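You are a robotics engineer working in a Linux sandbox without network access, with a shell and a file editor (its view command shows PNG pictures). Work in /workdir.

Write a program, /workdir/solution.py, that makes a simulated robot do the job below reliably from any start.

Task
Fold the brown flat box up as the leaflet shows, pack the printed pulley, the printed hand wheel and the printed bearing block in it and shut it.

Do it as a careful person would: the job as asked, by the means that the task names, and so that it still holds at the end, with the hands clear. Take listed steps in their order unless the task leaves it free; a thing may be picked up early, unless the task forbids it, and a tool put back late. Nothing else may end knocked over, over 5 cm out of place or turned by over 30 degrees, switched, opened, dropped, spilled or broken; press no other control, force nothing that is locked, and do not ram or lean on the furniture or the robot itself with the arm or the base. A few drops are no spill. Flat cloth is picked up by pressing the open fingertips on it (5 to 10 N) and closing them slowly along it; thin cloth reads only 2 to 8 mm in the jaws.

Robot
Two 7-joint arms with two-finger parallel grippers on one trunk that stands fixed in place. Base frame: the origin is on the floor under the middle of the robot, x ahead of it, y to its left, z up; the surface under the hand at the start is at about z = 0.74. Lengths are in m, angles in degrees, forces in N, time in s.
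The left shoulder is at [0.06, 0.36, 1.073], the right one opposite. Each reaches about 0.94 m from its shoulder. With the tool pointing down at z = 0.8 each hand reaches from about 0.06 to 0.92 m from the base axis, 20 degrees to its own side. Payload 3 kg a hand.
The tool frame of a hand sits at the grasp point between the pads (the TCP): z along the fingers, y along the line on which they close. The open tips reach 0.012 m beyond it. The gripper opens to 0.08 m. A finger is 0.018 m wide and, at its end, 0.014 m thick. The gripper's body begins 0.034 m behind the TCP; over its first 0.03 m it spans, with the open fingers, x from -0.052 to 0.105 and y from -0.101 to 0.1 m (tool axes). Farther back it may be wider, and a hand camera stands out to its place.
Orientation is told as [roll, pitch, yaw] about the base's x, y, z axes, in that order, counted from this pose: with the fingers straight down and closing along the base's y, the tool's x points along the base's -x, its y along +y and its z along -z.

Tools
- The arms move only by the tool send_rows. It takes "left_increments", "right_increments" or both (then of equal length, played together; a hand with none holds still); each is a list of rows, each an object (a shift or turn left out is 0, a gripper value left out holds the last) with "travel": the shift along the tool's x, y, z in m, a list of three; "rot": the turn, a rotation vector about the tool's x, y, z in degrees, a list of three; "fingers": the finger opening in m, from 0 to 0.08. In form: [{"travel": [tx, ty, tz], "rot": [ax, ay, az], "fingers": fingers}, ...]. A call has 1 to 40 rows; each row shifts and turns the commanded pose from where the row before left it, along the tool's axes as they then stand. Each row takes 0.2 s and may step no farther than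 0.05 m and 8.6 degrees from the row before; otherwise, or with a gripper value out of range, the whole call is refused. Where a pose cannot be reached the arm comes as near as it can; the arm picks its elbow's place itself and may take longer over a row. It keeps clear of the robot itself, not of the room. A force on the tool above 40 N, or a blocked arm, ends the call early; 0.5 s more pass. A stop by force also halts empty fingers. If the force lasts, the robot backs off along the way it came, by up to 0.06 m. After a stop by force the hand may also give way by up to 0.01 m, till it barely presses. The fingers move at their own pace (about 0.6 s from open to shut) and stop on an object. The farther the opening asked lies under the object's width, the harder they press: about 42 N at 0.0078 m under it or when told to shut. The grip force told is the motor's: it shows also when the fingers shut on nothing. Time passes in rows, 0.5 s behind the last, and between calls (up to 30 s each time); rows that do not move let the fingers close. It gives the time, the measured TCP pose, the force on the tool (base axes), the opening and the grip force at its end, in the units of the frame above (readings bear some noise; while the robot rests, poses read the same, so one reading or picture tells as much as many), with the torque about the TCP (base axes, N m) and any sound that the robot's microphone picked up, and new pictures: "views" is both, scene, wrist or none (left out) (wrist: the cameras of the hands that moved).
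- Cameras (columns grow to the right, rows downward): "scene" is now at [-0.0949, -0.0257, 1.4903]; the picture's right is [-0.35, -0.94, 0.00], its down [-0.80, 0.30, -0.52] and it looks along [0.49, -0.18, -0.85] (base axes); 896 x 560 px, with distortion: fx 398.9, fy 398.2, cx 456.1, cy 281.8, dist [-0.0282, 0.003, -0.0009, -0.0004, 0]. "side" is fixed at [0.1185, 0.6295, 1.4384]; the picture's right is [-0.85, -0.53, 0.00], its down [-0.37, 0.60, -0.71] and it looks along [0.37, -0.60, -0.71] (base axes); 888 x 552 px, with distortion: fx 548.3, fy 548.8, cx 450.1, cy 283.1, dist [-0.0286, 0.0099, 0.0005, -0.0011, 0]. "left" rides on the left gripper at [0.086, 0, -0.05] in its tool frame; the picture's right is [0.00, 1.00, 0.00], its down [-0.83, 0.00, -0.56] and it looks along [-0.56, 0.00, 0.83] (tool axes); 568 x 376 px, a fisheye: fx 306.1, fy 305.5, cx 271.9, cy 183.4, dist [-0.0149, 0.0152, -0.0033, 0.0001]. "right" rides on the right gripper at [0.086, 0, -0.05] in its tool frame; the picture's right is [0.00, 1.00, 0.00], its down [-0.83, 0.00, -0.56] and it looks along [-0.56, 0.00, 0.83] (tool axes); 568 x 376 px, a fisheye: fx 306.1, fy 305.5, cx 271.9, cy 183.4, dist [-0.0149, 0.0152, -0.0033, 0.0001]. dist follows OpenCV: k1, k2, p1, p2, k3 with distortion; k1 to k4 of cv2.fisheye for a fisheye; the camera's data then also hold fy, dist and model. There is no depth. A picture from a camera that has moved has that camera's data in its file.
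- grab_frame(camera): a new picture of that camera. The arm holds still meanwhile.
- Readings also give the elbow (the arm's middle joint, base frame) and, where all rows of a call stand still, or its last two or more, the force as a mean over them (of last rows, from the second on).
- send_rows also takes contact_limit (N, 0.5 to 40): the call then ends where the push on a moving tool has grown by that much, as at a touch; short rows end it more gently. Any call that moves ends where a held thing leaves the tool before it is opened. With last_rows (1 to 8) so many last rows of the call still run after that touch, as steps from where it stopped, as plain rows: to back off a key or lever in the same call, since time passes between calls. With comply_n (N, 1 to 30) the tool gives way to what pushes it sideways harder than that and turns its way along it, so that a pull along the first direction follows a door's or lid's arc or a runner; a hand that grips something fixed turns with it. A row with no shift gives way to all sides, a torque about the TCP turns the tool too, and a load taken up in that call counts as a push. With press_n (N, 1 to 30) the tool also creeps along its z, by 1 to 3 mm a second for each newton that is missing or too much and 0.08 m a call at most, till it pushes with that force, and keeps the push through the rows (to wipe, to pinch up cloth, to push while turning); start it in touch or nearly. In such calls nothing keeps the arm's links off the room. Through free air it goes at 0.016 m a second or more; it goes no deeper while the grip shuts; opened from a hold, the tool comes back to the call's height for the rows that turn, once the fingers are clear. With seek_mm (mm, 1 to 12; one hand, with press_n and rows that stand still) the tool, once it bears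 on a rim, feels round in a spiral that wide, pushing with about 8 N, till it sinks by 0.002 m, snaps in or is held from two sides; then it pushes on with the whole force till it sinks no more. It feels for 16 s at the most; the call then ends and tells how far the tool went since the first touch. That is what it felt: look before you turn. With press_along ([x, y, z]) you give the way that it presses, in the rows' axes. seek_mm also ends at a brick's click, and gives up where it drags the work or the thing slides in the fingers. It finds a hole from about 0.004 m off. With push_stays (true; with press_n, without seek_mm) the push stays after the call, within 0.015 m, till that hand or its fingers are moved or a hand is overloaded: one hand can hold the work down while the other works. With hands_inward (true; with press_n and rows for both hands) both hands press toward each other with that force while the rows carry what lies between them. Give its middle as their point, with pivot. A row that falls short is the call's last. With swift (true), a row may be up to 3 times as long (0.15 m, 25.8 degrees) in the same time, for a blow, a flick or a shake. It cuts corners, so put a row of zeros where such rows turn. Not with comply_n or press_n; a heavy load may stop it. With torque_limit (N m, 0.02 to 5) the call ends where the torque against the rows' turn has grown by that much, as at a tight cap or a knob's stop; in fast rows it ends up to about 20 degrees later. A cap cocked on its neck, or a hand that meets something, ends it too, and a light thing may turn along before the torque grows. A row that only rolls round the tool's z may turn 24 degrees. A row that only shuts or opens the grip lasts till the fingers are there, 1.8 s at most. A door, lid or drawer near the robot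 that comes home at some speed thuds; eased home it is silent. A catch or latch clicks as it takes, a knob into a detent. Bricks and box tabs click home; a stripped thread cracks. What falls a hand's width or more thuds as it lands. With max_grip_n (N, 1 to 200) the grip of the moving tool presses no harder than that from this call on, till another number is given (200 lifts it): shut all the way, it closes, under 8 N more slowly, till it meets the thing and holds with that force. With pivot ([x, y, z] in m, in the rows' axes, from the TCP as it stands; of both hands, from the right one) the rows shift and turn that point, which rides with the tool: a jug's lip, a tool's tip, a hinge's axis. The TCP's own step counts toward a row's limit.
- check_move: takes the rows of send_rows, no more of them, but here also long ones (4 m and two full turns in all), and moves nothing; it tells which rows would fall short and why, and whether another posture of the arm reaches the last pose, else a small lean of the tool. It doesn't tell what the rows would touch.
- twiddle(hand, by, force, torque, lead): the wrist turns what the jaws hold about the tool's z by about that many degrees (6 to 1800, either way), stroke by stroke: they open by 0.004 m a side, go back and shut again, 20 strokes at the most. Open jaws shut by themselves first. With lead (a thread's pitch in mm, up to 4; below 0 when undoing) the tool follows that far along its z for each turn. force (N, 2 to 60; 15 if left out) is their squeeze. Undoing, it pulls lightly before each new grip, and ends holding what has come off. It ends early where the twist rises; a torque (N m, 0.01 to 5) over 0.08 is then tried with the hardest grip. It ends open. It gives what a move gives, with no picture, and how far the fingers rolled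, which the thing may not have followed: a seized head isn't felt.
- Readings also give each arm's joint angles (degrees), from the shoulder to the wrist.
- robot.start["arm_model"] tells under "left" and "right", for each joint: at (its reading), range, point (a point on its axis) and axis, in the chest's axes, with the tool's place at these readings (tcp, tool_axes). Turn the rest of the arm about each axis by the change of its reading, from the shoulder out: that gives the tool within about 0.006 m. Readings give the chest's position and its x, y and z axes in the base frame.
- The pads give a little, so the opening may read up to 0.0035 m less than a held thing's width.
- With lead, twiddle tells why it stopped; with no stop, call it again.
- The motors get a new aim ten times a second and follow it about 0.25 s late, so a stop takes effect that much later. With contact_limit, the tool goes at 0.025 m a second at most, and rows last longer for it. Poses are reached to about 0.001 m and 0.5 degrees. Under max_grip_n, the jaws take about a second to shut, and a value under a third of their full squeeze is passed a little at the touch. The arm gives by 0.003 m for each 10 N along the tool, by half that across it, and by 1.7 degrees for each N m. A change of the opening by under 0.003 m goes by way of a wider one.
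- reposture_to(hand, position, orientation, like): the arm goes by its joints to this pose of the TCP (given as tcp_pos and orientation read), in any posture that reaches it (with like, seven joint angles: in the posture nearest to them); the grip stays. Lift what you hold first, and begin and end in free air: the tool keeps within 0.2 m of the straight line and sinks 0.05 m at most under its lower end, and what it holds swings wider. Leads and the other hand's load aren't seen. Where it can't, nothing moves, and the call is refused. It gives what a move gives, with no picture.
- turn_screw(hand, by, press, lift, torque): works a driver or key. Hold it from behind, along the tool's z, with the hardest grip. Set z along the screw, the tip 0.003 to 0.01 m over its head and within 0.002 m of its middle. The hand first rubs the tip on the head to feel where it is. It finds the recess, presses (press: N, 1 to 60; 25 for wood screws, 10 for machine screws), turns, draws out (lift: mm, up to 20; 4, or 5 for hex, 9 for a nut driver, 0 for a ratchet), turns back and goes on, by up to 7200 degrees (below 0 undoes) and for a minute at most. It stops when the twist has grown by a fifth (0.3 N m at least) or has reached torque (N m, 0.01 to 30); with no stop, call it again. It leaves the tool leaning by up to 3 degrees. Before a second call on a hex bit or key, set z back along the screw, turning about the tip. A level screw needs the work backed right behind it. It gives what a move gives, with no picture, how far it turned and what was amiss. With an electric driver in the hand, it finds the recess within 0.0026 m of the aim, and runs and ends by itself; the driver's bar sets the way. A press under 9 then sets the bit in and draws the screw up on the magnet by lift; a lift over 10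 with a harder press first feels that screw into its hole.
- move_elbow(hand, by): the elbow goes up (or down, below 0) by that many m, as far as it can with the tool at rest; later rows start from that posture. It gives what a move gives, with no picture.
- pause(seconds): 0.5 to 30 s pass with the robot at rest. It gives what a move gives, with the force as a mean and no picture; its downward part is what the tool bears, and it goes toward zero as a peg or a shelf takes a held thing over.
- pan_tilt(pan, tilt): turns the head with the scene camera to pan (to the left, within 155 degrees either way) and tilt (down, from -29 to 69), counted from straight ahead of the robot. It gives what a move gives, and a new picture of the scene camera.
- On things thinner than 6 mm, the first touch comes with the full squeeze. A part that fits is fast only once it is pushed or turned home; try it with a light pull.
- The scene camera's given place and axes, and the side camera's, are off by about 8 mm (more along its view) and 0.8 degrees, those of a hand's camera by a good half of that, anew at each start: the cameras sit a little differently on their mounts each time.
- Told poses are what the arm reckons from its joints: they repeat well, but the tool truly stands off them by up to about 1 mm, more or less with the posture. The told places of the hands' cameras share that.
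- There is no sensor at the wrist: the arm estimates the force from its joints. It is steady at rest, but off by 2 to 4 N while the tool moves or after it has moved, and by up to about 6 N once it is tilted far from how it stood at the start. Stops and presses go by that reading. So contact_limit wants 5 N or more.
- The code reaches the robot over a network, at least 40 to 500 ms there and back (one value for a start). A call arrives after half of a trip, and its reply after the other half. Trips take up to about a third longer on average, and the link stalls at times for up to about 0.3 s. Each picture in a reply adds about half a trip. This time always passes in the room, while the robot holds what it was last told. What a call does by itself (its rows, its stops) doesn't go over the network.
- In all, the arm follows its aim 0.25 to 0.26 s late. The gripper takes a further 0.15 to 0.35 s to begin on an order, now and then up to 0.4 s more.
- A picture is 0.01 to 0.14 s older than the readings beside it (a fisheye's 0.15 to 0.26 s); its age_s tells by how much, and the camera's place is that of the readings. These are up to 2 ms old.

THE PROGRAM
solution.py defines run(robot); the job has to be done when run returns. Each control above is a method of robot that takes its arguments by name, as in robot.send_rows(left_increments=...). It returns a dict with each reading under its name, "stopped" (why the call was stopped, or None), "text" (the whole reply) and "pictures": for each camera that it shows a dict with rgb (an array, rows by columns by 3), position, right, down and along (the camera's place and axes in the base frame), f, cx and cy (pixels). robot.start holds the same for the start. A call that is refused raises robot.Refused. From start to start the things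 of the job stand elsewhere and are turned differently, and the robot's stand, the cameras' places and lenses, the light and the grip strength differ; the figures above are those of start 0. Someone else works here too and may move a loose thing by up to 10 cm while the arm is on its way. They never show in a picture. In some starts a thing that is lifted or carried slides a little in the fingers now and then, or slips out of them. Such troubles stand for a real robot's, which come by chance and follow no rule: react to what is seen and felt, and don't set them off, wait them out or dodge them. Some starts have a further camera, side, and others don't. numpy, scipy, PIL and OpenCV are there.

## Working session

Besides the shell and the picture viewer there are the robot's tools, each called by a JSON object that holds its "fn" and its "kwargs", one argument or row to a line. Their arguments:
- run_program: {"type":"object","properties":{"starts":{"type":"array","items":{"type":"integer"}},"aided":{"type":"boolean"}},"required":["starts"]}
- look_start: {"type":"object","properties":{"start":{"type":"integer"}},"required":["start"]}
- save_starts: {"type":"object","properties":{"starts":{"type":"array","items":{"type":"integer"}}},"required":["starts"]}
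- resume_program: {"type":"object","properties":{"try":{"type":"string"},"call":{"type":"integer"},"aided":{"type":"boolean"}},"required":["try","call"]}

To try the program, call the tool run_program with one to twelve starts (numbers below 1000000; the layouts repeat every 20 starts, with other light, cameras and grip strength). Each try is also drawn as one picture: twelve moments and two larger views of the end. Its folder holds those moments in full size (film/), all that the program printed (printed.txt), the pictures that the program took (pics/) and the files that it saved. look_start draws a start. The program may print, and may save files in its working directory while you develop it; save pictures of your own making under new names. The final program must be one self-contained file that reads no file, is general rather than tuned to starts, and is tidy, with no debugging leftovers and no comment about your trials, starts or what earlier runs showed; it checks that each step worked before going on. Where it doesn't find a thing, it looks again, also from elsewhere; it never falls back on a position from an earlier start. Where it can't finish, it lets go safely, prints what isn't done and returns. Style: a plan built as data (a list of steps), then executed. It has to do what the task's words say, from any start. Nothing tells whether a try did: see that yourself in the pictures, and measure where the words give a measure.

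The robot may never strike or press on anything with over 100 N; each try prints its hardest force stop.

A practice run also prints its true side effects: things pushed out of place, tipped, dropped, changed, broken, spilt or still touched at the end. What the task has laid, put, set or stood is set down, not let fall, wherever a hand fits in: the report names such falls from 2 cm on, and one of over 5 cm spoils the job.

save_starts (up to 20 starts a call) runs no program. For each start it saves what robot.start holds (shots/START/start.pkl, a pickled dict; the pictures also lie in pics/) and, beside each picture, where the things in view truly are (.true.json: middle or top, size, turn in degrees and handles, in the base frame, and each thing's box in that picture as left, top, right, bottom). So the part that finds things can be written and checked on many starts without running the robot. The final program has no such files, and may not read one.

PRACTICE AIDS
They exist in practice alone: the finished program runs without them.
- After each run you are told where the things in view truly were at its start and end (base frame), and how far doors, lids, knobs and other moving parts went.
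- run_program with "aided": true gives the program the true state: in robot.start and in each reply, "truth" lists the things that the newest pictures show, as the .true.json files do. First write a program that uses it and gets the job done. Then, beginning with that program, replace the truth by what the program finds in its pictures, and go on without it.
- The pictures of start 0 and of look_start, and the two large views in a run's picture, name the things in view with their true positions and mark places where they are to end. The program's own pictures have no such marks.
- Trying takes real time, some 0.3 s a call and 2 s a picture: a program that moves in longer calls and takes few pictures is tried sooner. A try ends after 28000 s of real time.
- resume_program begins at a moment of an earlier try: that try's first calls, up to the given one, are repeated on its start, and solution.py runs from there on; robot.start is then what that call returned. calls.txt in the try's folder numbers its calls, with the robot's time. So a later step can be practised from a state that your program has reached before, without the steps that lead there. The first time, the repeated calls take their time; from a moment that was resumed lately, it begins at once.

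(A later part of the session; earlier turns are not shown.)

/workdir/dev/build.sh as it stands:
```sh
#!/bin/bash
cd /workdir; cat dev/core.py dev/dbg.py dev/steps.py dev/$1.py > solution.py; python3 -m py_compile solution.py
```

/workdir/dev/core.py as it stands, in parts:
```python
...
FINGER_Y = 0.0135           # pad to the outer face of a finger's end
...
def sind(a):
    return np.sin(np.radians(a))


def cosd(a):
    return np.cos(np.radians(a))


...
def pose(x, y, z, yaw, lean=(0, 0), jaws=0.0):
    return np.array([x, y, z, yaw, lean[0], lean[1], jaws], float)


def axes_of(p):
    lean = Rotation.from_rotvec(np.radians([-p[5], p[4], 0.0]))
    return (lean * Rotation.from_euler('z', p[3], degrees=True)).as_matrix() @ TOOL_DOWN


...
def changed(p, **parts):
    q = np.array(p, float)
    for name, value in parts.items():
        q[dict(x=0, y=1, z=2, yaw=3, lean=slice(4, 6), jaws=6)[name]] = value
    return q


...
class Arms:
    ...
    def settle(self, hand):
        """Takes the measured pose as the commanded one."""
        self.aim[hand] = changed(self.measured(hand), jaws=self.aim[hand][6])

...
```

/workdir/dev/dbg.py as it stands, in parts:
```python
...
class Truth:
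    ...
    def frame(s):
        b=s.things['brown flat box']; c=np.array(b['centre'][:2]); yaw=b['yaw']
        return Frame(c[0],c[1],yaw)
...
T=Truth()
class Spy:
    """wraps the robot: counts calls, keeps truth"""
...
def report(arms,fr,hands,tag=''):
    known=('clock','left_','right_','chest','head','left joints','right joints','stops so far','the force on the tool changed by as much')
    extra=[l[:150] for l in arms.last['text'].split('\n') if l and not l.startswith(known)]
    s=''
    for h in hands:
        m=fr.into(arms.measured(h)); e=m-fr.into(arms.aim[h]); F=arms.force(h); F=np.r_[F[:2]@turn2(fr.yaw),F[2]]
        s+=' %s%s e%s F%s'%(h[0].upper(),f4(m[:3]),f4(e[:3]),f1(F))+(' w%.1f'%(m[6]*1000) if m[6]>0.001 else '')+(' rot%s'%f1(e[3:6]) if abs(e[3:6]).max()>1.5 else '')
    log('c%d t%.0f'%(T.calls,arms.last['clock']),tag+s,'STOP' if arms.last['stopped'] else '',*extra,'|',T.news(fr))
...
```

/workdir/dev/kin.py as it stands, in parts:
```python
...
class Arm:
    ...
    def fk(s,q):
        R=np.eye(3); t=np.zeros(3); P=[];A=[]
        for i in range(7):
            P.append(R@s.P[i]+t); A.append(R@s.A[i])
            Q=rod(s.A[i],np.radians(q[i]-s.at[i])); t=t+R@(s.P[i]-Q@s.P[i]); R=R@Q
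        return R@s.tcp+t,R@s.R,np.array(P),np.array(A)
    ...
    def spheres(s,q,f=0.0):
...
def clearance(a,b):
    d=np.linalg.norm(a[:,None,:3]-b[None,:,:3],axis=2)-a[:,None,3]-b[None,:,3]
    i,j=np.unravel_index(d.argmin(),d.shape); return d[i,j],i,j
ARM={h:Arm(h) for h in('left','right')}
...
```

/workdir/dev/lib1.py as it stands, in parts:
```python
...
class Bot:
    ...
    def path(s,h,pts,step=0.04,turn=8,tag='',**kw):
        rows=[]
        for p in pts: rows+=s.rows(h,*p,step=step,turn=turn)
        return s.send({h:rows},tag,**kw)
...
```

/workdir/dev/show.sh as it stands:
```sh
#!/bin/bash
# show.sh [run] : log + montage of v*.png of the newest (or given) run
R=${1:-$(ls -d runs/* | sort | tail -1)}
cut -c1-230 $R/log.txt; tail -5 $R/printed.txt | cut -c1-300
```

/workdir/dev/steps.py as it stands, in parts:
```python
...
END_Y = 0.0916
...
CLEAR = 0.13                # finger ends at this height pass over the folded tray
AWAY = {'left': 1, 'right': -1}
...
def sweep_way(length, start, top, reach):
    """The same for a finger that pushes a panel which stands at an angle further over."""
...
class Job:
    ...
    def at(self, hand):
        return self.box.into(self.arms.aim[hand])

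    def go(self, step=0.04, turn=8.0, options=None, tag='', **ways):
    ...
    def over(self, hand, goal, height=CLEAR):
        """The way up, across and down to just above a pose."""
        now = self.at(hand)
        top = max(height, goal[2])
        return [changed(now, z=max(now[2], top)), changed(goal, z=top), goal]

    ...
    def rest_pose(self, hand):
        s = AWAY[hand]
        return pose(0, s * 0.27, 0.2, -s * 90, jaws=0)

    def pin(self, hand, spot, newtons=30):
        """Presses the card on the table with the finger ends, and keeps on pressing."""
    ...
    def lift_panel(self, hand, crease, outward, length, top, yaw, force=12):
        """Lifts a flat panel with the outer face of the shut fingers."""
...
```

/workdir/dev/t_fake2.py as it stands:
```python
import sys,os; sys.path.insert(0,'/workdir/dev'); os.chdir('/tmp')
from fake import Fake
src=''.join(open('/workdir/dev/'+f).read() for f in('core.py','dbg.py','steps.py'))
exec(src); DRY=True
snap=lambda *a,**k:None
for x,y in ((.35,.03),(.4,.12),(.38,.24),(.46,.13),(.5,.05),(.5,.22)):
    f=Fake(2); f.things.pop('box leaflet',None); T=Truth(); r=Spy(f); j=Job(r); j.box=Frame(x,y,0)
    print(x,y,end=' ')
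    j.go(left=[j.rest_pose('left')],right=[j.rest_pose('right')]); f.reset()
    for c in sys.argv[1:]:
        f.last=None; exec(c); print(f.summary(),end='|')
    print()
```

```bash
cd /workdir; dev/show.sh
```

```text
c4 t129 pin L[0.0 210.0 3.0] e[0.0 0.0 5.4] F[-3 1 14] w69.7  | Ls=81 Rbe=-1 Rfe=-1 Rs=80 box=[0 0 1] y0 t0
c5 t130 pin L[0.1 210.0 3.0] e[0.1 0.0 6.7] F[-3 1 18] w69.7  | 
c9 t134 grip R[-91.6 -133.3 31.1] e[-0.3 0.0 0.0] F[1 -0 1] w2.5  | 
c10 t135 ear16 R[-78.8 -131.6 33.0] e[0.2 -0.1 -0.0] F[-3 -3 3] w2.5  | Lfe=16
   torque [-0.41 -0.1   0.04]
c11 t137 ear48 R[-58.0 -118.8 36.1] e[0.3 -0.4 -0.2] F[-0 -1 -1] w2.5  | Lfe=48
   torque [-0.15  0.09  0.08]
c12 t138 ear96 R[-46.3 -83.9 38.1] e[0.8 -0.3 0.0] F[-1 -0 1] w2.5  | Lfe=96
   torque [-0.06 -0.07  0.16]
c13 t140 ear136 R[-59.3 -56.0 36.2] e[1.2 -0.1 0.2] F[-1 -5 2] w2.5  | Lfe=136 box=[1 -0 1] y0 t0
   torque [0.06 0.19 0.21]
c14 t141 ear152 R[-68.6 -48.8 35.2] e[1.8 -0.2 0.8] F[2 -5 1] w2.5  | Lfe=151
   torque [ 0.17  0.09 -0.15]
c16 t148 back R[-46.2 -86.5 38.6] e[0.6 0.2 0.4] F[2 -2 0] w2.5  | Lfe=92
c17 t150 open R[-46.5 -86.7 38.7] e[0.3 0.0 0.6] F[2 -2 0] w24.6  | Lfe=88 box=[1 -0 0] y0 t0
c18 t151 up R[-54.4 -86.9 92.5] e[1.1 -0.2 0.0] F[2 1 -0] w24.6  | 
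c22 t159 grip R[91.6 -133.6 29.7] e[0.3 -0.3 -1.5] F[-0 -2 1] w2.5  | Rfe=0 box=[1 -0 1] y0 t0
c23 t160 ear16 R[79.2 -131.7 32.5] e[0.1 -0.2 -0.5] F[1 -2 -0] w2.5  | Rfe=16
   torque [-0.03 -0.05 -0.12]
c24 t161 ear48 R[58.5 -118.1 35.7] e[0.3 0.4 -0.6] F[2 -1 -2] w2.5  | Rfe=48 Rs=81
   torque [-0.09 -0.05 -0.13]
c25 t163 ear96 R[46.6 -82.8 37.3] e[-0.5 0.8 -0.8] F[2 -1 -0] w2.5  | Rfe=96 bw=-1 lid=1
   torque [0.02 0.   0.03]
c26 t164 ear136 R[60.1 -55.2 35.0] e[-0.4 0.8 -1.0] F[-0 1 -1] w2.5  | Rfe=136
   torque [-0.18 -0.16  0.09]
c27 t165 ear152 R[69.7 -48.0 34.0] e[-0.7 0.6 -0.5] F[-1 -4 -1] w2.5  | Rfe=150 Rs=80 bw=-0 lid=0
   torque [-0.01  0.14  0.43]
c29 t173 back R[46.4 -85.9 37.5] e[-0.5 0.8 -0.6] F[-0 -0 -0] w2.5  | Rfe=92 Rs=81
c30 t174 open R[46.3 -86.1 37.6] e[-0.6 0.6 -0.5] F[0 1 -0] w24.6  | Rfe=88 Rs=80
c31 t176 up R[55.0 -86.4 91.8] e[-0.5 0.3 -0.6] F[2 -2 0] w24.6  | 
c32 t179 rest L[0.2 270.6 200.0] e[0.2 0.6 0.0] F[1 -1 -0] R[-1.3 -269.7 198.0] e[-1.3 0.3 -2.0] F[1 -0 -0]  | 
c36 t184 pin R[0.7 -169.5 2.9] e[0.7 0.5 5.3] F[-4 -5 17] w70.2  | 
c37 t185 pin R[0.7 -169.4 2.8] e[0.7 0.6 6.6] F[-5 -5 20] w70.2  | 
c41 t193 grip L[-90.6 133.5 31.0] e[0.7 0.2 -0.2] F[2 -0 0] w2.5  | 
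c42 t194 ear16 L[-78.7 131.9 32.9] e[0.3 0.3 -0.2] F[1 -1 0] w2.3  | Lbe=16
   torque [-0.02  0.14  0.  ]
c43 t196 ear48 L[-57.4 118.8 36.3] e[0.8 0.4 -0.0] F[-2 1 2] w2.3  | Lbe=48
   torque [-0.27  0.09 -0.15]
c44 t197 ear96 L[-45.7 83.8 38.2] e[1.4 0.2 0.1] F[2 -0 0] w2.3  | Lbe=96 box=[1 1 1] y0 t0
   torque [-0.02  0.17  0.06]
c45 t199 ear136 L[-58.8 56.4 35.9] e[1.6 0.4 -0.1] F[-0 -0 2] w2.3  | Lbe=136 box=[1 1 0] y0 t0
   torque [-0.06  0.3   0.07]
c46 t200 ear152 L[-68.9 49.0 34.6] e[1.5 0.4 0.1] F[2 2 1] w2.3  | Lbe=151 box=[2 1 1] y0 t0
   torque [-0.21  0.06 -0.14]
c48 t208 back L[-45.3 87.1 38.1] e[1.5 0.3 -0.0] F[0 -0 1] w2.5  | Lbe=92 box=[1 1 0] y0 t0
c49 t209 open L[-45.6 87.0 38.2] e[1.2 0.2 0.1] F[-0 -1 -0] w24.6  | Lbe=88 box=[1 1 1] y0 t0
c50 t210 up L[-54.2 86.4 91.8] e[1.3 -0.4 -0.6] F[2 -0 -1] w24.6  | 
c54 t216 grip L[91.7 132.8 30.9] e[0.4 -0.5 -0.3] F[2 -1 0] w2.5  | Rbe=0 Rs=81
c55 t217 ear16 L[79.3 131.2 33.2] e[0.3 -0.3 0.2] F[3 1 -1] w2.5  | Rbe=16
   torque [-0.06  0.21 -0.02]
c56 t218 ear48 L[58.6 118.3 36.6] e[0.4 -0.1 0.3] F[2 2 1] w2.5  | Rbe=48
   torque [-0.03  0.02 -0.01]
c57 t220 ear96 L[47.5 84.0 38.8] e[0.4 0.4 0.7] F[4 5 0] w2.5  | Rbe=96 box=[1 1 1] y0 t1 bw=-1
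   torque [0.07 0.09 0.13]
c58 t222 ear136 L[60.5 57.2 36.9] e[0.1 1.3 0.8] F[-0 6 2] w2.5  | Rbe=136 box=[0 1 2] y0 t1
   torque [ 0.21 -0.2   0.05]
c59 t223 ear152 L[69.7 50.6 35.4] e[-0.8 2.0 0.9] F[-1 8 4] w2.5  | Rbe=150 box=[1 1 1] y0 t1
   torque [-0.09  0.2  -0.72]
c61 t231 back L[47.3 86.7 38.7] e[0.4 -0.1 0.6] F[2 2 1] w2.5  | Rbe=93 box=[1 1 1] y0 t0
c62 t232 open L[46.3 85.9 39.0] e[-0.5 -0.8 0.9] F[1 -0 0] w24.6  | Rbe=88 Rs=80
c63 t233 up L[54.9 85.6 92.3] e[-0.5 -1.1 -0.1] F[1 -2 -2] w24.6  | 
c64 t236 rest R[0.1 -269.7 199.4] e[0.1 0.3 -0.6] F[-0 -1 0] L[-0.2 269.5 200.3] e[-0.2 -0.5 0.3] F[-1 -1 -0]  | 
```

```bash
cd /workdir
cat >> dev/steps.py <<'E'

    def peek(self, hand, x=0.0, y=0.0, z=0.2, yaw=None):
        yaw = -AWAY[hand] * 90 if yaw is None else yaw
        p = pose(x, y, z, yaw, jaws=0.08)
        p[:2] -= axes_of(p)[:2, 0] * -0.07
        self.go(**{hand: self.over(hand, p)})
        snap(self.robot, hand, tag='peek')
        report(self.arms, self.box, [hand], 'peek')

    def fold_front(self):
        hold = pose(0.035, 0.045, 0.03, -90, (-12, 5))
        chain, top_y, top_z = 0.107, -END_Y, 0.0525
        self.go(left=self.over('left', hold), right=self.over('right', pose(0, -0.19, 0.06, 0)), tag='over')
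        self.pin('left', hold, 26)
        self.lift_panel('right', (0, -END_Y), (0, -1), chain, 32, 0, force=7)

        def inner(y, z, jaws, lean=0):
            """The inner finger with its pad's lower edge at y, z."""
            return pose(0, y - jaws / 2 * cosd(lean), z - jaws / 2 * sind(lean), 0, (0, -lean), jaws)

        way = [inner(-END_Y - u - FINGER_Y, z, 0, np.interp(u, [0, 0.06], [12, 0])) for u, z in sweep_way(chain, 8, 90, 0.097)]
        self.go(right=[changed(way[0], y=way[0][1] - 0.008)], step=0.02)
        self.arms.settle('right')
        self.go(right=way, step=0.008, tag='raise')
        for group in ((15, 30), (45, 60), (75, 88)):
            self.go(right=[inner(top_y + 0.046 * sind(b) - 0.0015 * cosd(b) - FINGER_Y, top_z + 0.046 * cosd(b) + 0.0015 * sind(b), 0.038, 12) for b in group], step=0.006, tag='roll%d' % group[-1])
        snap(self.robot, 'side', tag='roll') if 0 else None
        self.go(left=[changed(hold, z=0.04)], step=0.01, tag='unpin')
        self.go(left=[changed(hold, z=CLEAR), self.rest_pose('left')])
        for z in (0.045, 0.036, 0.028, 0.022):
            self.go(right=[inner(-0.058, z, 0.038, np.interp(z, [0.028, 0.054], [0, 12]))], step=0.005, tag='down')
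        for w in (0.028, 0.02, 0.014, 0.0):
            self.go(right=[pose(0, -0.095 + max(w, 0.012) / 2, 0.022, 0, jaws=w)], step=0.004, tag='pinch')
        self.go(right=[pose(0, -0.089, 0.022, 0, jaws=0.035)], tag='open')
        self.go(right=[pose(0, -0.089, 0.1, 0, jaws=0.035)], step=0.02, tag='up')
E
cat > dev/e4.py <<'E'

def run(robot):
    robot=Spy(robot); j=Job(robot); snap(robot,'scene'); j.box=T.frame()
    j.peek('right',0,-0.06,0.2)
    j.fold_front()
    j.peek('right',0,-0.06,0.15)
    j.go(right=[j.rest_pose('right')])
    snap(robot,'side','scene')
E
python3 dev/t_fake2.py "j.fold_front()"; dev/build.sh e4; tail -3 runs/017_start2/calls.txt | cut -c1-100
```

```text
0.35 0.03 c  4 z128 s 0 j 2 l999|
0.4 0.12 c  4 z128 s 0 j 8 l999|
0.38 0.24 c-58 z207 s 0 j 2 l999|
0.46 0.13 c  4 z128 s 0 j18 l999|
0.5 0.05 c  4 z128 s 0 j27 l999|
0.5 0.22 c  4 z128 s 0 j24 l999|
132 236.5 s send_rows
133 236.6 s grab_frame
134 236.7 s grab_frame
```

{"fn": "resume_program", "kwargs": {
  "try": "017_start2",
  "call": 132,
  "aided": true
}}

```text
start 2: the program crashed; ended at 243 s after 4 calls; force stops 0; side effects: none; picture: runs/018_start2/film.png
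truly, at the start (base frame, m): brown flat box middle [0.466, 0.125, 0.741], turned 25.0 degrees; printed pulley middle [0.415, -0.152, 0.75], turned 15.0 degrees; brown flat box inside top [0.465, 0.127, 0.743], turned 25.0 degrees; printed hand wheel middle [0.559, -0.13, 0.75], turned 149.0 degrees; printed bearing block middle [0.698, -0.115, 0.75], turned -3.0 degrees; brown flat box right side middle [0.568, 0.172, 0.741], turned to -0.0 degrees (shut 90.0, open 0.0); brown flat box right back ear middle [0.519, 0.278, 0.741], turned to 0.0 degrees (shut 90.0, open 0.0); brown flat box back wall middle [0.417, 0.232, 0.741], turned to -0.0 degrees (shut 90.0, open 0.0); brown flat box right front ear middle [0.616, 0.065, 0.741], turned to -0.0 degrees (shut 90.0, open 0.0); brown flat box front wall middle [0.514, 0.018, 0.741], turned to -0.0 degrees (shut 90.0, open 0.0); cloth tray middle [0.6, -0.36, 0.76], turned -90.0 degrees; brown flat box right lid wing middle [0.462, 0.379, 0.741], turned to 0.0 degrees (shut 90.0, open 0.0); brown flat box wall top middle [0.526, -0.008, 0.741], turned to -0.0 degrees (shut 90.0, open 0.0); brown flat box left side middle [0.364, 0.078, 0.741], turned to 0.0 degrees (shut 90.0, open 0.0); brown flat box lid middle [0.37, 0.334, 0.741], turned to -0.0 degrees (shut 90.0, open 0.0); brown flat box left back ear middle [0.315, 0.185, 0.741], turned to 0.0 degrees (shut 90.0, open 0.0)
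truly, at the end (base frame, m): brown flat box middle [0.459, 0.133, 0.742], turned 2.0 degrees; printed pulley middle [0.415, -0.152, 0.75], turned 15.0 degrees; brown flat box inside top [0.459, 0.134, 0.743], turned 2.0 degrees; printed hand wheel middle [0.559, -0.13, 0.75], turned 149.0 degrees; printed bearing block middle [0.698, -0.115, 0.75], turned -3.0 degrees; brown flat box right back ear middle [0.518, 0.225, 0.772], turned to 87.6 degrees (shut 90.0, open 0.0); brown flat box right side middle [0.55, 0.136, 0.767], turned to 80.2 degrees (shut 90.0, open 0.0); brown flat box back wall middle [0.454, 0.25, 0.742], turned to -0.2 degrees (shut 90.0, open 0.0); brown flat box left back ear middle [0.393, 0.219, 0.771], turned to 88.5 degrees (shut 90.0, open 0.0); brown flat box left side middle [0.368, 0.129, 0.767], turned to 80.8 degrees (shut 90.0, open 0.0); brown flat box right front ear middle [0.524, 0.046, 0.772], turned to 87.8 degrees (shut 90.0, open 0.0); brown flat box inner wall middle [0.466, -0.042, 0.742], turned to 0.4 degrees (shut 90.0, open 0.0); brown flat box wall top middle [0.465, -0.013, 0.742], turned to -0.4 degrees (shut 90.0, open 0.0); brown flat box left front ear middle [0.401, 0.041, 0.771], turned to 88.0 degrees (shut 90.0, open 0.0); brown flat box front wall middle [0.463, 0.015, 0.742], turned to 0.0 degrees (shut 90.0, open 0.0); brown flat box lid middle [0.45, 0.362, 0.741], turned to 0.1 degrees (shut 90.0, open 0.0)
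truly, parts that move: brown flat box right side turns from 90 (shut) to 0 (open) degrees: -0 at the start, -0 to 81.5 on the way, 80.2 at the end; brown flat box right back ear turns from 90 (shut) to 0 (open) degrees: 0 at the start, -1.1 to 150 on the way, 87.6 at the end; brown flat box back wall turns from 90 (shut) to 0 (open) degrees: -0 at the start, -1.7 to 0.2 on the way, -0.2 at the end; brown flat box right front ear turns from 90 (shut) to 0 (open) degrees: -0 at the start, -0 to 87.8 on the way, 87.8 at the end; brown flat box front wall turns from 90 (shut) to 0 (open) degrees: -0 at the start, -0.2 to 0.6 on the way, 0 at the end; brown flat box right lid wing turns from 90 (shut) to 0 (open) degrees: 0 at the start, 0 to 0.2 on the way, 0.2 at the end; brown flat box wall top turns from 90 (shut) to 0 (open) degrees: -0 at the start, -0.4 to -0 on the way, -0.4 at the end; brown flat box left side turns from 90 (shut) to 0 (open) degrees: 0 at the start, 0 to 81.3 on the way, 80.8 at the end
Traceback (most recent call last):
  File "solution.py", line 443, in run
    j.fold_front()
    ~~~~~~~~~~~~^^
  File "solution.py", line 416, in fold_front
    self.go(left=self.over('left', hold), right=self.over('right', pose(0, -0.19, 0.06, 0)), tag='over')
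    ~~~~~~~^^^^^^^^^^^^^^^^^^^^^^^^^^^^^^^^^^^^^^^^^^^^^^^^^^^^^^^^^^^^^^^^^^^^^^^^^^^^^^^^^^^^^^^^^^^^^
  File "solution.py", line 247, in go
    raise Trouble('a move was cut short')
<run_path>.Trouble: a move was cut short
```

```bash
cd /workdir; dev/show.sh
```

```text
c3 t238 peek R[-0.8 -130.2 199.8] e[-0.8 -0.2 -0.2] F[-1 -0 0] w80.0  | Lbe=88 Lfe=88 Ls=81 Rbe=88 Rfe=88 Rs=80 box=[0 0 1] y0 t0
c4 t242 over L[34.6 45.3 59.5] e[-0.4 0.3 29.5] F[-0 -0 1] R[-0.1 -174.3 148.0] e[-0.1 15.7 88.0] F[-0 -1 0] w20.0 rot[22 0 0]  left hand out of reach, approached as far as the arm can: row 10 (row 10: the arm would meet the other
    self.go(left=self.over('left', hold), right=self.over('right', pose(0, -0.19, 0.06, 0)), tag='over')
    ~~~~~~~^^^^^^^^^^^^^^^^^^^^^^^^^^^^^^^^^^^^^^^^^^^^^^^^^^^^^^^^^^^^^^^^^^^^^^^^^^^^^^^^^^^^^^^^^^^^^
  File "solution.py", line 247, in go
    raise Trouble('a move was cut short')
<run_path>.Trouble: a move was cut short
```

```bash
cd /workdir; sed -i "s/    j.peek('right',0,-0.06,0.2)/    j.peek('right',0,-0.06,0.2); j.go(right=[j.rest_pose('right')])/" dev/e4.py; dev/build.sh e4
```

```text
(no output)
```

{"fn": "resume_program", "kwargs": {
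  "try": "017_start2",
  "call": 132,
  "aided": true
}}

```text
start 2: the program crashed; ended at 243 s after 5 calls; force stops 0; side effects: none; picture: runs/019_start2/film.png
truly, at the start (base frame, m): brown flat box middle [0.466, 0.125, 0.741], turned 25.0 degrees; printed pulley middle [0.415, -0.152, 0.75], turned 15.0 degrees; brown flat box inside top [0.465, 0.127, 0.743], turned 25.0 degrees; printed hand wheel middle [0.559, -0.13, 0.75], turned 149.0 degrees; printed bearing block middle [0.698, -0.115, 0.75], turned -3.0 degrees; brown flat box right side middle [0.568, 0.172, 0.741], turned to -0.0 degrees (shut 90.0, open 0.0); brown flat box right back ear middle [0.519, 0.278, 0.741], turned to 0.0 degrees (shut 90.0, open 0.0); brown flat box back wall middle [0.417, 0.232, 0.741], turned to -0.0 degrees (shut 90.0, open 0.0); brown flat box right front ear middle [0.616, 0.065, 0.741], turned to -0.0 degrees (shut 90.0, open 0.0); brown flat box front wall middle [0.514, 0.018, 0.741], turned to -0.0 degrees (shut 90.0, open 0.0); cloth tray middle [0.6, -0.36, 0.76], turned -90.0 degrees; brown flat box right lid wing middle [0.462, 0.379, 0.741], turned to 0.0 degrees (shut 90.0, open 0.0); brown flat box wall top middle [0.526, -0.008, 0.741], turned to -0.0 degrees (shut 90.0, open 0.0); brown flat box left side middle [0.364, 0.078, 0.741], turned to 0.0 degrees (shut 90.0, open 0.0); brown flat box lid middle [0.37, 0.334, 0.741], turned to -0.0 degrees (shut 90.0, open 0.0); brown flat box left back ear middle [0.315, 0.185, 0.741], turned to 0.0 degrees (shut 90.0, open 0.0)
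truly, at the end (base frame, m): brown flat box middle [0.459, 0.133, 0.742], turned 2.0 degrees; printed pulley middle [0.415, -0.152, 0.75], turned 15.0 degrees; brown flat box inside top [0.459, 0.134, 0.743], turned 2.0 degrees; printed hand wheel middle [0.559, -0.13, 0.75], turned 149.0 degrees; printed bearing block middle [0.698, -0.115, 0.75], turned -3.0 degrees; brown flat box right back ear middle [0.518, 0.225, 0.772], turned to 87.6 degrees (shut 90.0, open 0.0); brown flat box right side middle [0.55, 0.136, 0.767], turned to 80.2 degrees (shut 90.0, open 0.0); brown flat box back wall middle [0.454, 0.25, 0.742], turned to -0.2 degrees (shut 90.0, open 0.0); brown flat box left back ear middle [0.393, 0.219, 0.771], turned to 88.5 degrees (shut 90.0, open 0.0); brown flat box left side middle [0.368, 0.129, 0.767], turned to 80.8 degrees (shut 90.0, open 0.0); brown flat box right front ear middle [0.524, 0.046, 0.772], turned to 87.8 degrees (shut 90.0, open 0.0); brown flat box inner wall middle [0.466, -0.042, 0.742], turned to 0.4 degrees (shut 90.0, open 0.0); brown flat box left front ear middle [0.401, 0.041, 0.771], turned to 88.0 degrees (shut 90.0, open 0.0); brown flat box wall top middle [0.465, -0.013, 0.742], turned to -0.4 degrees (shut 90.0, open 0.0); brown flat box front wall middle [0.463, 0.015, 0.742], turned to 0.0 degrees (shut 90.0, open 0.0); brown flat box lid middle [0.45, 0.362, 0.741], turned to 0.1 degrees (shut 90.0, open 0.0)
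truly, parts that move: brown flat box right side turns from 90 (shut) to 0 (open) degrees: -0 at the start, -0 to 80.2 on the way, 80.2 at the end; brown flat box right back ear turns from 90 (shut) to 0 (open) degrees: 0 at the start, 0 to 87.6 on the way, 87.6 at the end; brown flat box back wall turns from 90 (shut) to 0 (open) degrees: -0 at the start, -0.2 to -0 on the way, -0.2 at the end; brown flat box right front ear turns from 90 (shut) to 0 (open) degrees: -0 at the start, -0 to 87.8 on the way, 87.8 at the end; brown flat box front wall turns from 90 (shut) to 0 (open) degrees: -0 at the start, -0 to -0 on the way, 0 at the end; brown flat box right lid wing turns from 90 (shut) to 0 (open) degrees: 0 at the start, 0 to 0.2 on the way, 0.2 at the end; brown flat box wall top turns from 90 (shut) to 0 (open) degrees: -0 at the start, -0.4 to -0 on the way, -0.4 at the end; brown flat box left side turns from 90 (shut) to 0 (open) degrees: 0 at the start, 0 to 80.8 on the way, 80.8 at the end
Traceback (most recent call last):
  File "solution.py", line 443, in run
    j.fold_front()
    ~~~~~~~~~~~~^^
  File "solution.py", line 416, in fold_front
    self.go(left=self.over('left', hold), right=self.over('right', pose(0, -0.19, 0.06, 0)), tag='over')
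    ~~~~~~~^^^^^^^^^^^^^^^^^^^^^^^^^^^^^^^^^^^^^^^^^^^^^^^^^^^^^^^^^^^^^^^^^^^^^^^^^^^^^^^^^^^^^^^^^^^^^
  File "solution.py", line 247, in go
    raise Trouble('a move was cut short')
<run_path>.Trouble: a move was cut short
```

```bash
cd /workdir; dev/show.sh
```

```text
c3 t238 peek R[-0.8 -130.2 199.8] e[-0.8 -0.2 -0.2] F[-1 -0 0] w80.0  | Lbe=88 Lfe=88 Ls=81 Rbe=88 Rfe=88 Rs=80 box=[0 0 1] y0 t0
c5 t243 over L[34.3 45.3 28.7] e[-0.7 0.3 -1.3] F[-1 -0 0] R[-0.1 -207.8 146.0] e[-0.1 -17.8 86.0] F[1 -1 1] rot[21 0 0]  right hand out of reach, approached as far as the arm can: row 11 (row 11: the arm would meet the other arm;
    self.go(left=self.over('left', hold), right=self.over('right', pose(0, -0.19, 0.06, 0)), tag='over')
    ~~~~~~~^^^^^^^^^^^^^^^^^^^^^^^^^^^^^^^^^^^^^^^^^^^^^^^^^^^^^^^^^^^^^^^^^^^^^^^^^^^^^^^^^^^^^^^^^^^^^
  File "solution.py", line 247, in go
    raise Trouble('a move was cut short')
<run_path>.Trouble: a move was cut short
```

```bash
cd /workdir; grep -o "row 11.*" runs/019_start2/log.txt; cat > dev/clr.py <<'E'
import sys,json,glob; sys.path.insert(0,'/workdir/dev')
from kin import *
R=sys.argv[1] if len(sys.argv)>1 else sorted(glob.glob('/workdir/runs/*'))[-1]
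for l in open(R+'/joints.jsonl'):
    j=json.loads(l)
    if 'left_joint angles' not in j: continue
    S={h:ARM[h].spheres(j[h+'_joint angles'],j[h+'_gripper_width']) for h in ARM}
    c,a,b=clearance(S['left'],S['right'])
    if c<0.12: print(j['call'],'%.0f'%(c*1000),a,b,S['left'][a].round(3),S['right'][b].round(3),np.round(j['left_joint angles']),np.round(j['right_joint angles']))
E
python3 dev/clr.py runs/019_start2; python3 dev/clr.py runs/018_start2; cp runs/019_start2/film/11*.png dev/m0.png
```

```text
row 11 (row 11: the arm would meet the other arm; short by 0.007 m and 6.0 degrees) | 
5 75 27 109 [0.382 0.134 0.973 0.05 ] [0.444 0.008 0.978 0.015] [-109.  -31.  144.  140.   84.   13. -129.] [ 14.   8.  21. 138.  -5.  35.  16.]
4 84 27 110 [0.365 0.168 0.998 0.05 ] [0.422 0.032 0.98  0.015] [-131.  -19.  163.  147.   49.    4. -103.] [ 20.  11.  18. 134.  -5.  36.  17.]
```

View /workdir/dev/m0.png

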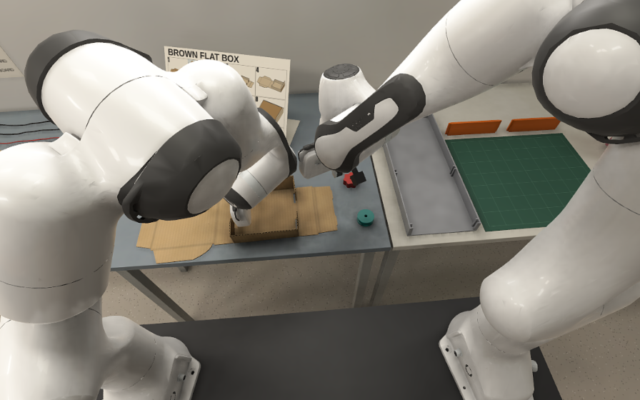

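```bash
cd /workdir; python3 - <<'E'
import json,numpy as np
for R,cs in (('015_start2',(1,3,26,30,33,40,64,68)),('017_start2',(4,9,14,22,27,32,36,41,43,46,50,54,57,59,63,64))):
    for l in open(f'runs/{R}/joints.jsonl'):
        j=json.loads(l)
        if j['call'] in cs and 'left_joint angles' in j: print(R[:3],j['call'],*['%4.0f'%x for x in j['left_joint angles']],' |',*['%4.0f'%x for x in j['right_joint angles']],np.round(j['left_elbow'],2),np.round(j['right_elbow'],2))
E
```

```text
015 1    9  -38  -14  172  -12   45  -58  |   13   13   12  121   -4   47  -88 [-0.06  0.4   1.37] [ 0.2  -0.31  1.36]
015 3   22   21    2  142   62   24  -10  |   30   12   23  143  -11   27  -54 [0.23 0.29 1.34] [ 0.17 -0.26  1.37]
015 26   20   25    3  140   66   21  -15  |   15   33   27  129  -12   19  -66 [0.26 0.28 1.32] [ 0.28 -0.26  1.3 ]
015 30    9  -38  -14  172  -12   45  -58  |    2   14   24  121   -8   47  -85 [-0.07  0.4   1.37] [ 0.21 -0.32  1.36]
015 33   23   17    8  153  -60   11   26  |    2   14   24  121   -8   47  -85 [0.21 0.28 1.35] [ 0.21 -0.32  1.36]
015 40   22   26   -3  119    2   36  -73  |   42   34    5  132  -10   -6   56 [0.26 0.29 1.32] [ 0.23 -0.19  1.29]
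015 64    6   25   12  138   20   15  -93  |   44   38    4  130  -10   -9   56 [0.26 0.32 1.33] [ 0.24 -0.18  1.27]
015 68    2  -14   -8  154   -3   40  -94  |    4   -5   26  144    3   41  -64 [0.06 0.37 1.4 ] [ 0.1  -0.32  1.4 ]
017 4    6   21   -2  154    6    5  -90  |    4   -5   26  144    3   41  -63 [0.25 0.34 1.34] [ 0.1  -0.32  1.4 ]
017 9    6   21   -2  154    6    5  -90  |   27   24   16  140  -53   16    1 [0.25 0.34 1.34] [ 0.23 -0.25  1.33]
017 14    6   21   -2  154    6    5  -90  |    9   40   43  124  -64   35 -144 [0.25 0.34 1.34] [ 0.3  -0.27  1.28]
017 22    6   21   -2  154    6    5  -90  |    9   44   28  104  -20   45  -45 [0.25 0.34 1.34] [ 0.32 -0.28  1.25]
017 27    6   21   -2  154    6    5  -90  |   42   44    0   96    8   48   96 [0.25 0.34 1.34] [ 0.27 -0.17  1.24]
017 32    4  -16  -11  156   -4   40  -91  |   11   -4   18  143    2   40  -65 [0.05 0.38 1.4 ] [ 0.11 -0.32  1.39]
017 36    4  -16  -11  156   -4   40  -91  |   23   32   12  131  -20   19  -39 [0.05 0.38 1.4 ] [ 0.27 -0.25  1.3 ]
017 41  -78  -32  122  160  102   20   39  |   23   32   12  130  -20   19  -39 [0.09 0.15 1.32] [ 0.27 -0.25  1.3 ]
017 43  -77  -37  118  156   95   26   -2  |   23   32   12  130  -20   19  -39 [0.08 0.13 1.3 ] [ 0.27 -0.25  1.3 ]
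017 46  -70  -38  121  153   90   24  -91  |   23   32   12  130  -20   19  -39 [0.05 0.12 1.3 ] [ 0.27 -0.25  1.3 ]
017 50  -58  -32   99  159   74   26  -26  |   23   32   12  130  -20   19  -39 [0.03 0.17 1.33] [ 0.27 -0.25  1.3 ]
017 54 -117  -41  130  127   50   46 -111  |   23   32   12  130  -20   19  -39 [0.23 0.17 1.28] [ 0.27 -0.25  1.3 ]
017 57  -97  -48  118  132   62   53  -16  |   23   32   12  130  -20   19  -39 [0.16 0.11 1.26] [ 0.27 -0.25  1.3 ]
017 59  -95  -56  116  125   67   61   40  |   23   32   12  130  -20   19  -39 [0.16 0.09 1.22] [ 0.27 -0.25  1.3 ]
017 63  -92  -43  110  132   55   57  -17  |   23   32   12  130  -20   19  -39 [0.15 0.12 1.28] [ 0.27 -0.25  1.3 ]
017 64  -58  -26   55  154   30   46 -116  |    9   -4   20  143    2   41  -65 [0.07 0.24 1.38] [ 0.11 -0.32  1.39]
```

```bash
cd /workdir
python3 - <<'E'
import sys; sys.path.insert(0,'dev')
from kin import *
from scipy.optimize import least_squares
exec(open('dev/core.py').read())
for h,p in (('left',pose(.46,.46,.97,-90)),('right',pose(.46,-.30,.97,90))):
    R=axes_of(p); tcp=p[:3]-0.012*R[:,2]; A=ARM[h]; s=1 if h=='left' else -1
    q=A.at.copy(); q[6]-=90; q[1]=15
    for sw in (0,10,20,30,40):
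        def res(q):
            pc,Rc,P,_=A.fk(q); S=P[1]; W=P[4]; E=P[3]; u=(W-S)/np.linalg.norm(W-S); e=E-S; e-=u*(e@u); e/=np.linalg.norm(e)
            lat=np.cross([0,0,1],u); lat/=np.linalg.norm(lat)
            return np.r_[pc-tcp,Rot.from_matrix(R@Rc.T).as_rotvec(),0.3*(s*e@lat-sind(sw))]
        q=least_squares(res,q,x_scale=50,diff_step=1e-4).x; print(h,sw,q.round(0).tolist(),A.fk(q)[2][3].round(2),np.abs(res(q)).max().round(4))
E
```

```text
left 0 [-14.0, -16.0, 0.0, 150.0, -0.0, 45.0, -104.0] [0.05 0.36 1.4 ] 0.0
left 10 [17.0, -18.0, -31.0, 150.0, -13.0, 46.0, -94.0] [0.04 0.41 1.4 ] 0.0
left 20 [36.0, -25.0, -51.0, 149.0, -25.0, 49.0, -85.0] [0.03 0.46 1.38] 0.0
left 30 [48.0, -32.0, -62.0, 148.0, -36.0, 54.0, -77.0] [0.02 0.51 1.36] 0.0
left 40 [55.0, -41.0, -68.0, 147.0, -45.0, 60.0, -71.0] [0.02 0.55 1.33] 0.0
right 0 [9.0, -17.0, 0.0, 152.0, 0.0, 46.0, -81.0] [ 0.04 -0.36  1.4 ] 0.0
right 10 [37.0, -20.0, -29.0, 152.0, -13.0, 47.0, -72.0] [ 0.05 -0.41  1.39] 0.0
right 20 [56.0, -25.0, -49.0, 151.0, -25.0, 49.0, -63.0] [ 0.06 -0.47  1.38] 0.0
right 30 [68.0, -33.0, -60.0, 150.0, -36.0, 54.0, -55.0] [ 0.07 -0.51  1.36] 0.0
right 40 [76.0, -41.0, -67.0, 149.0, -45.0, 60.0, -48.0] [ 0.09 -0.56  1.33] 0.0
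```

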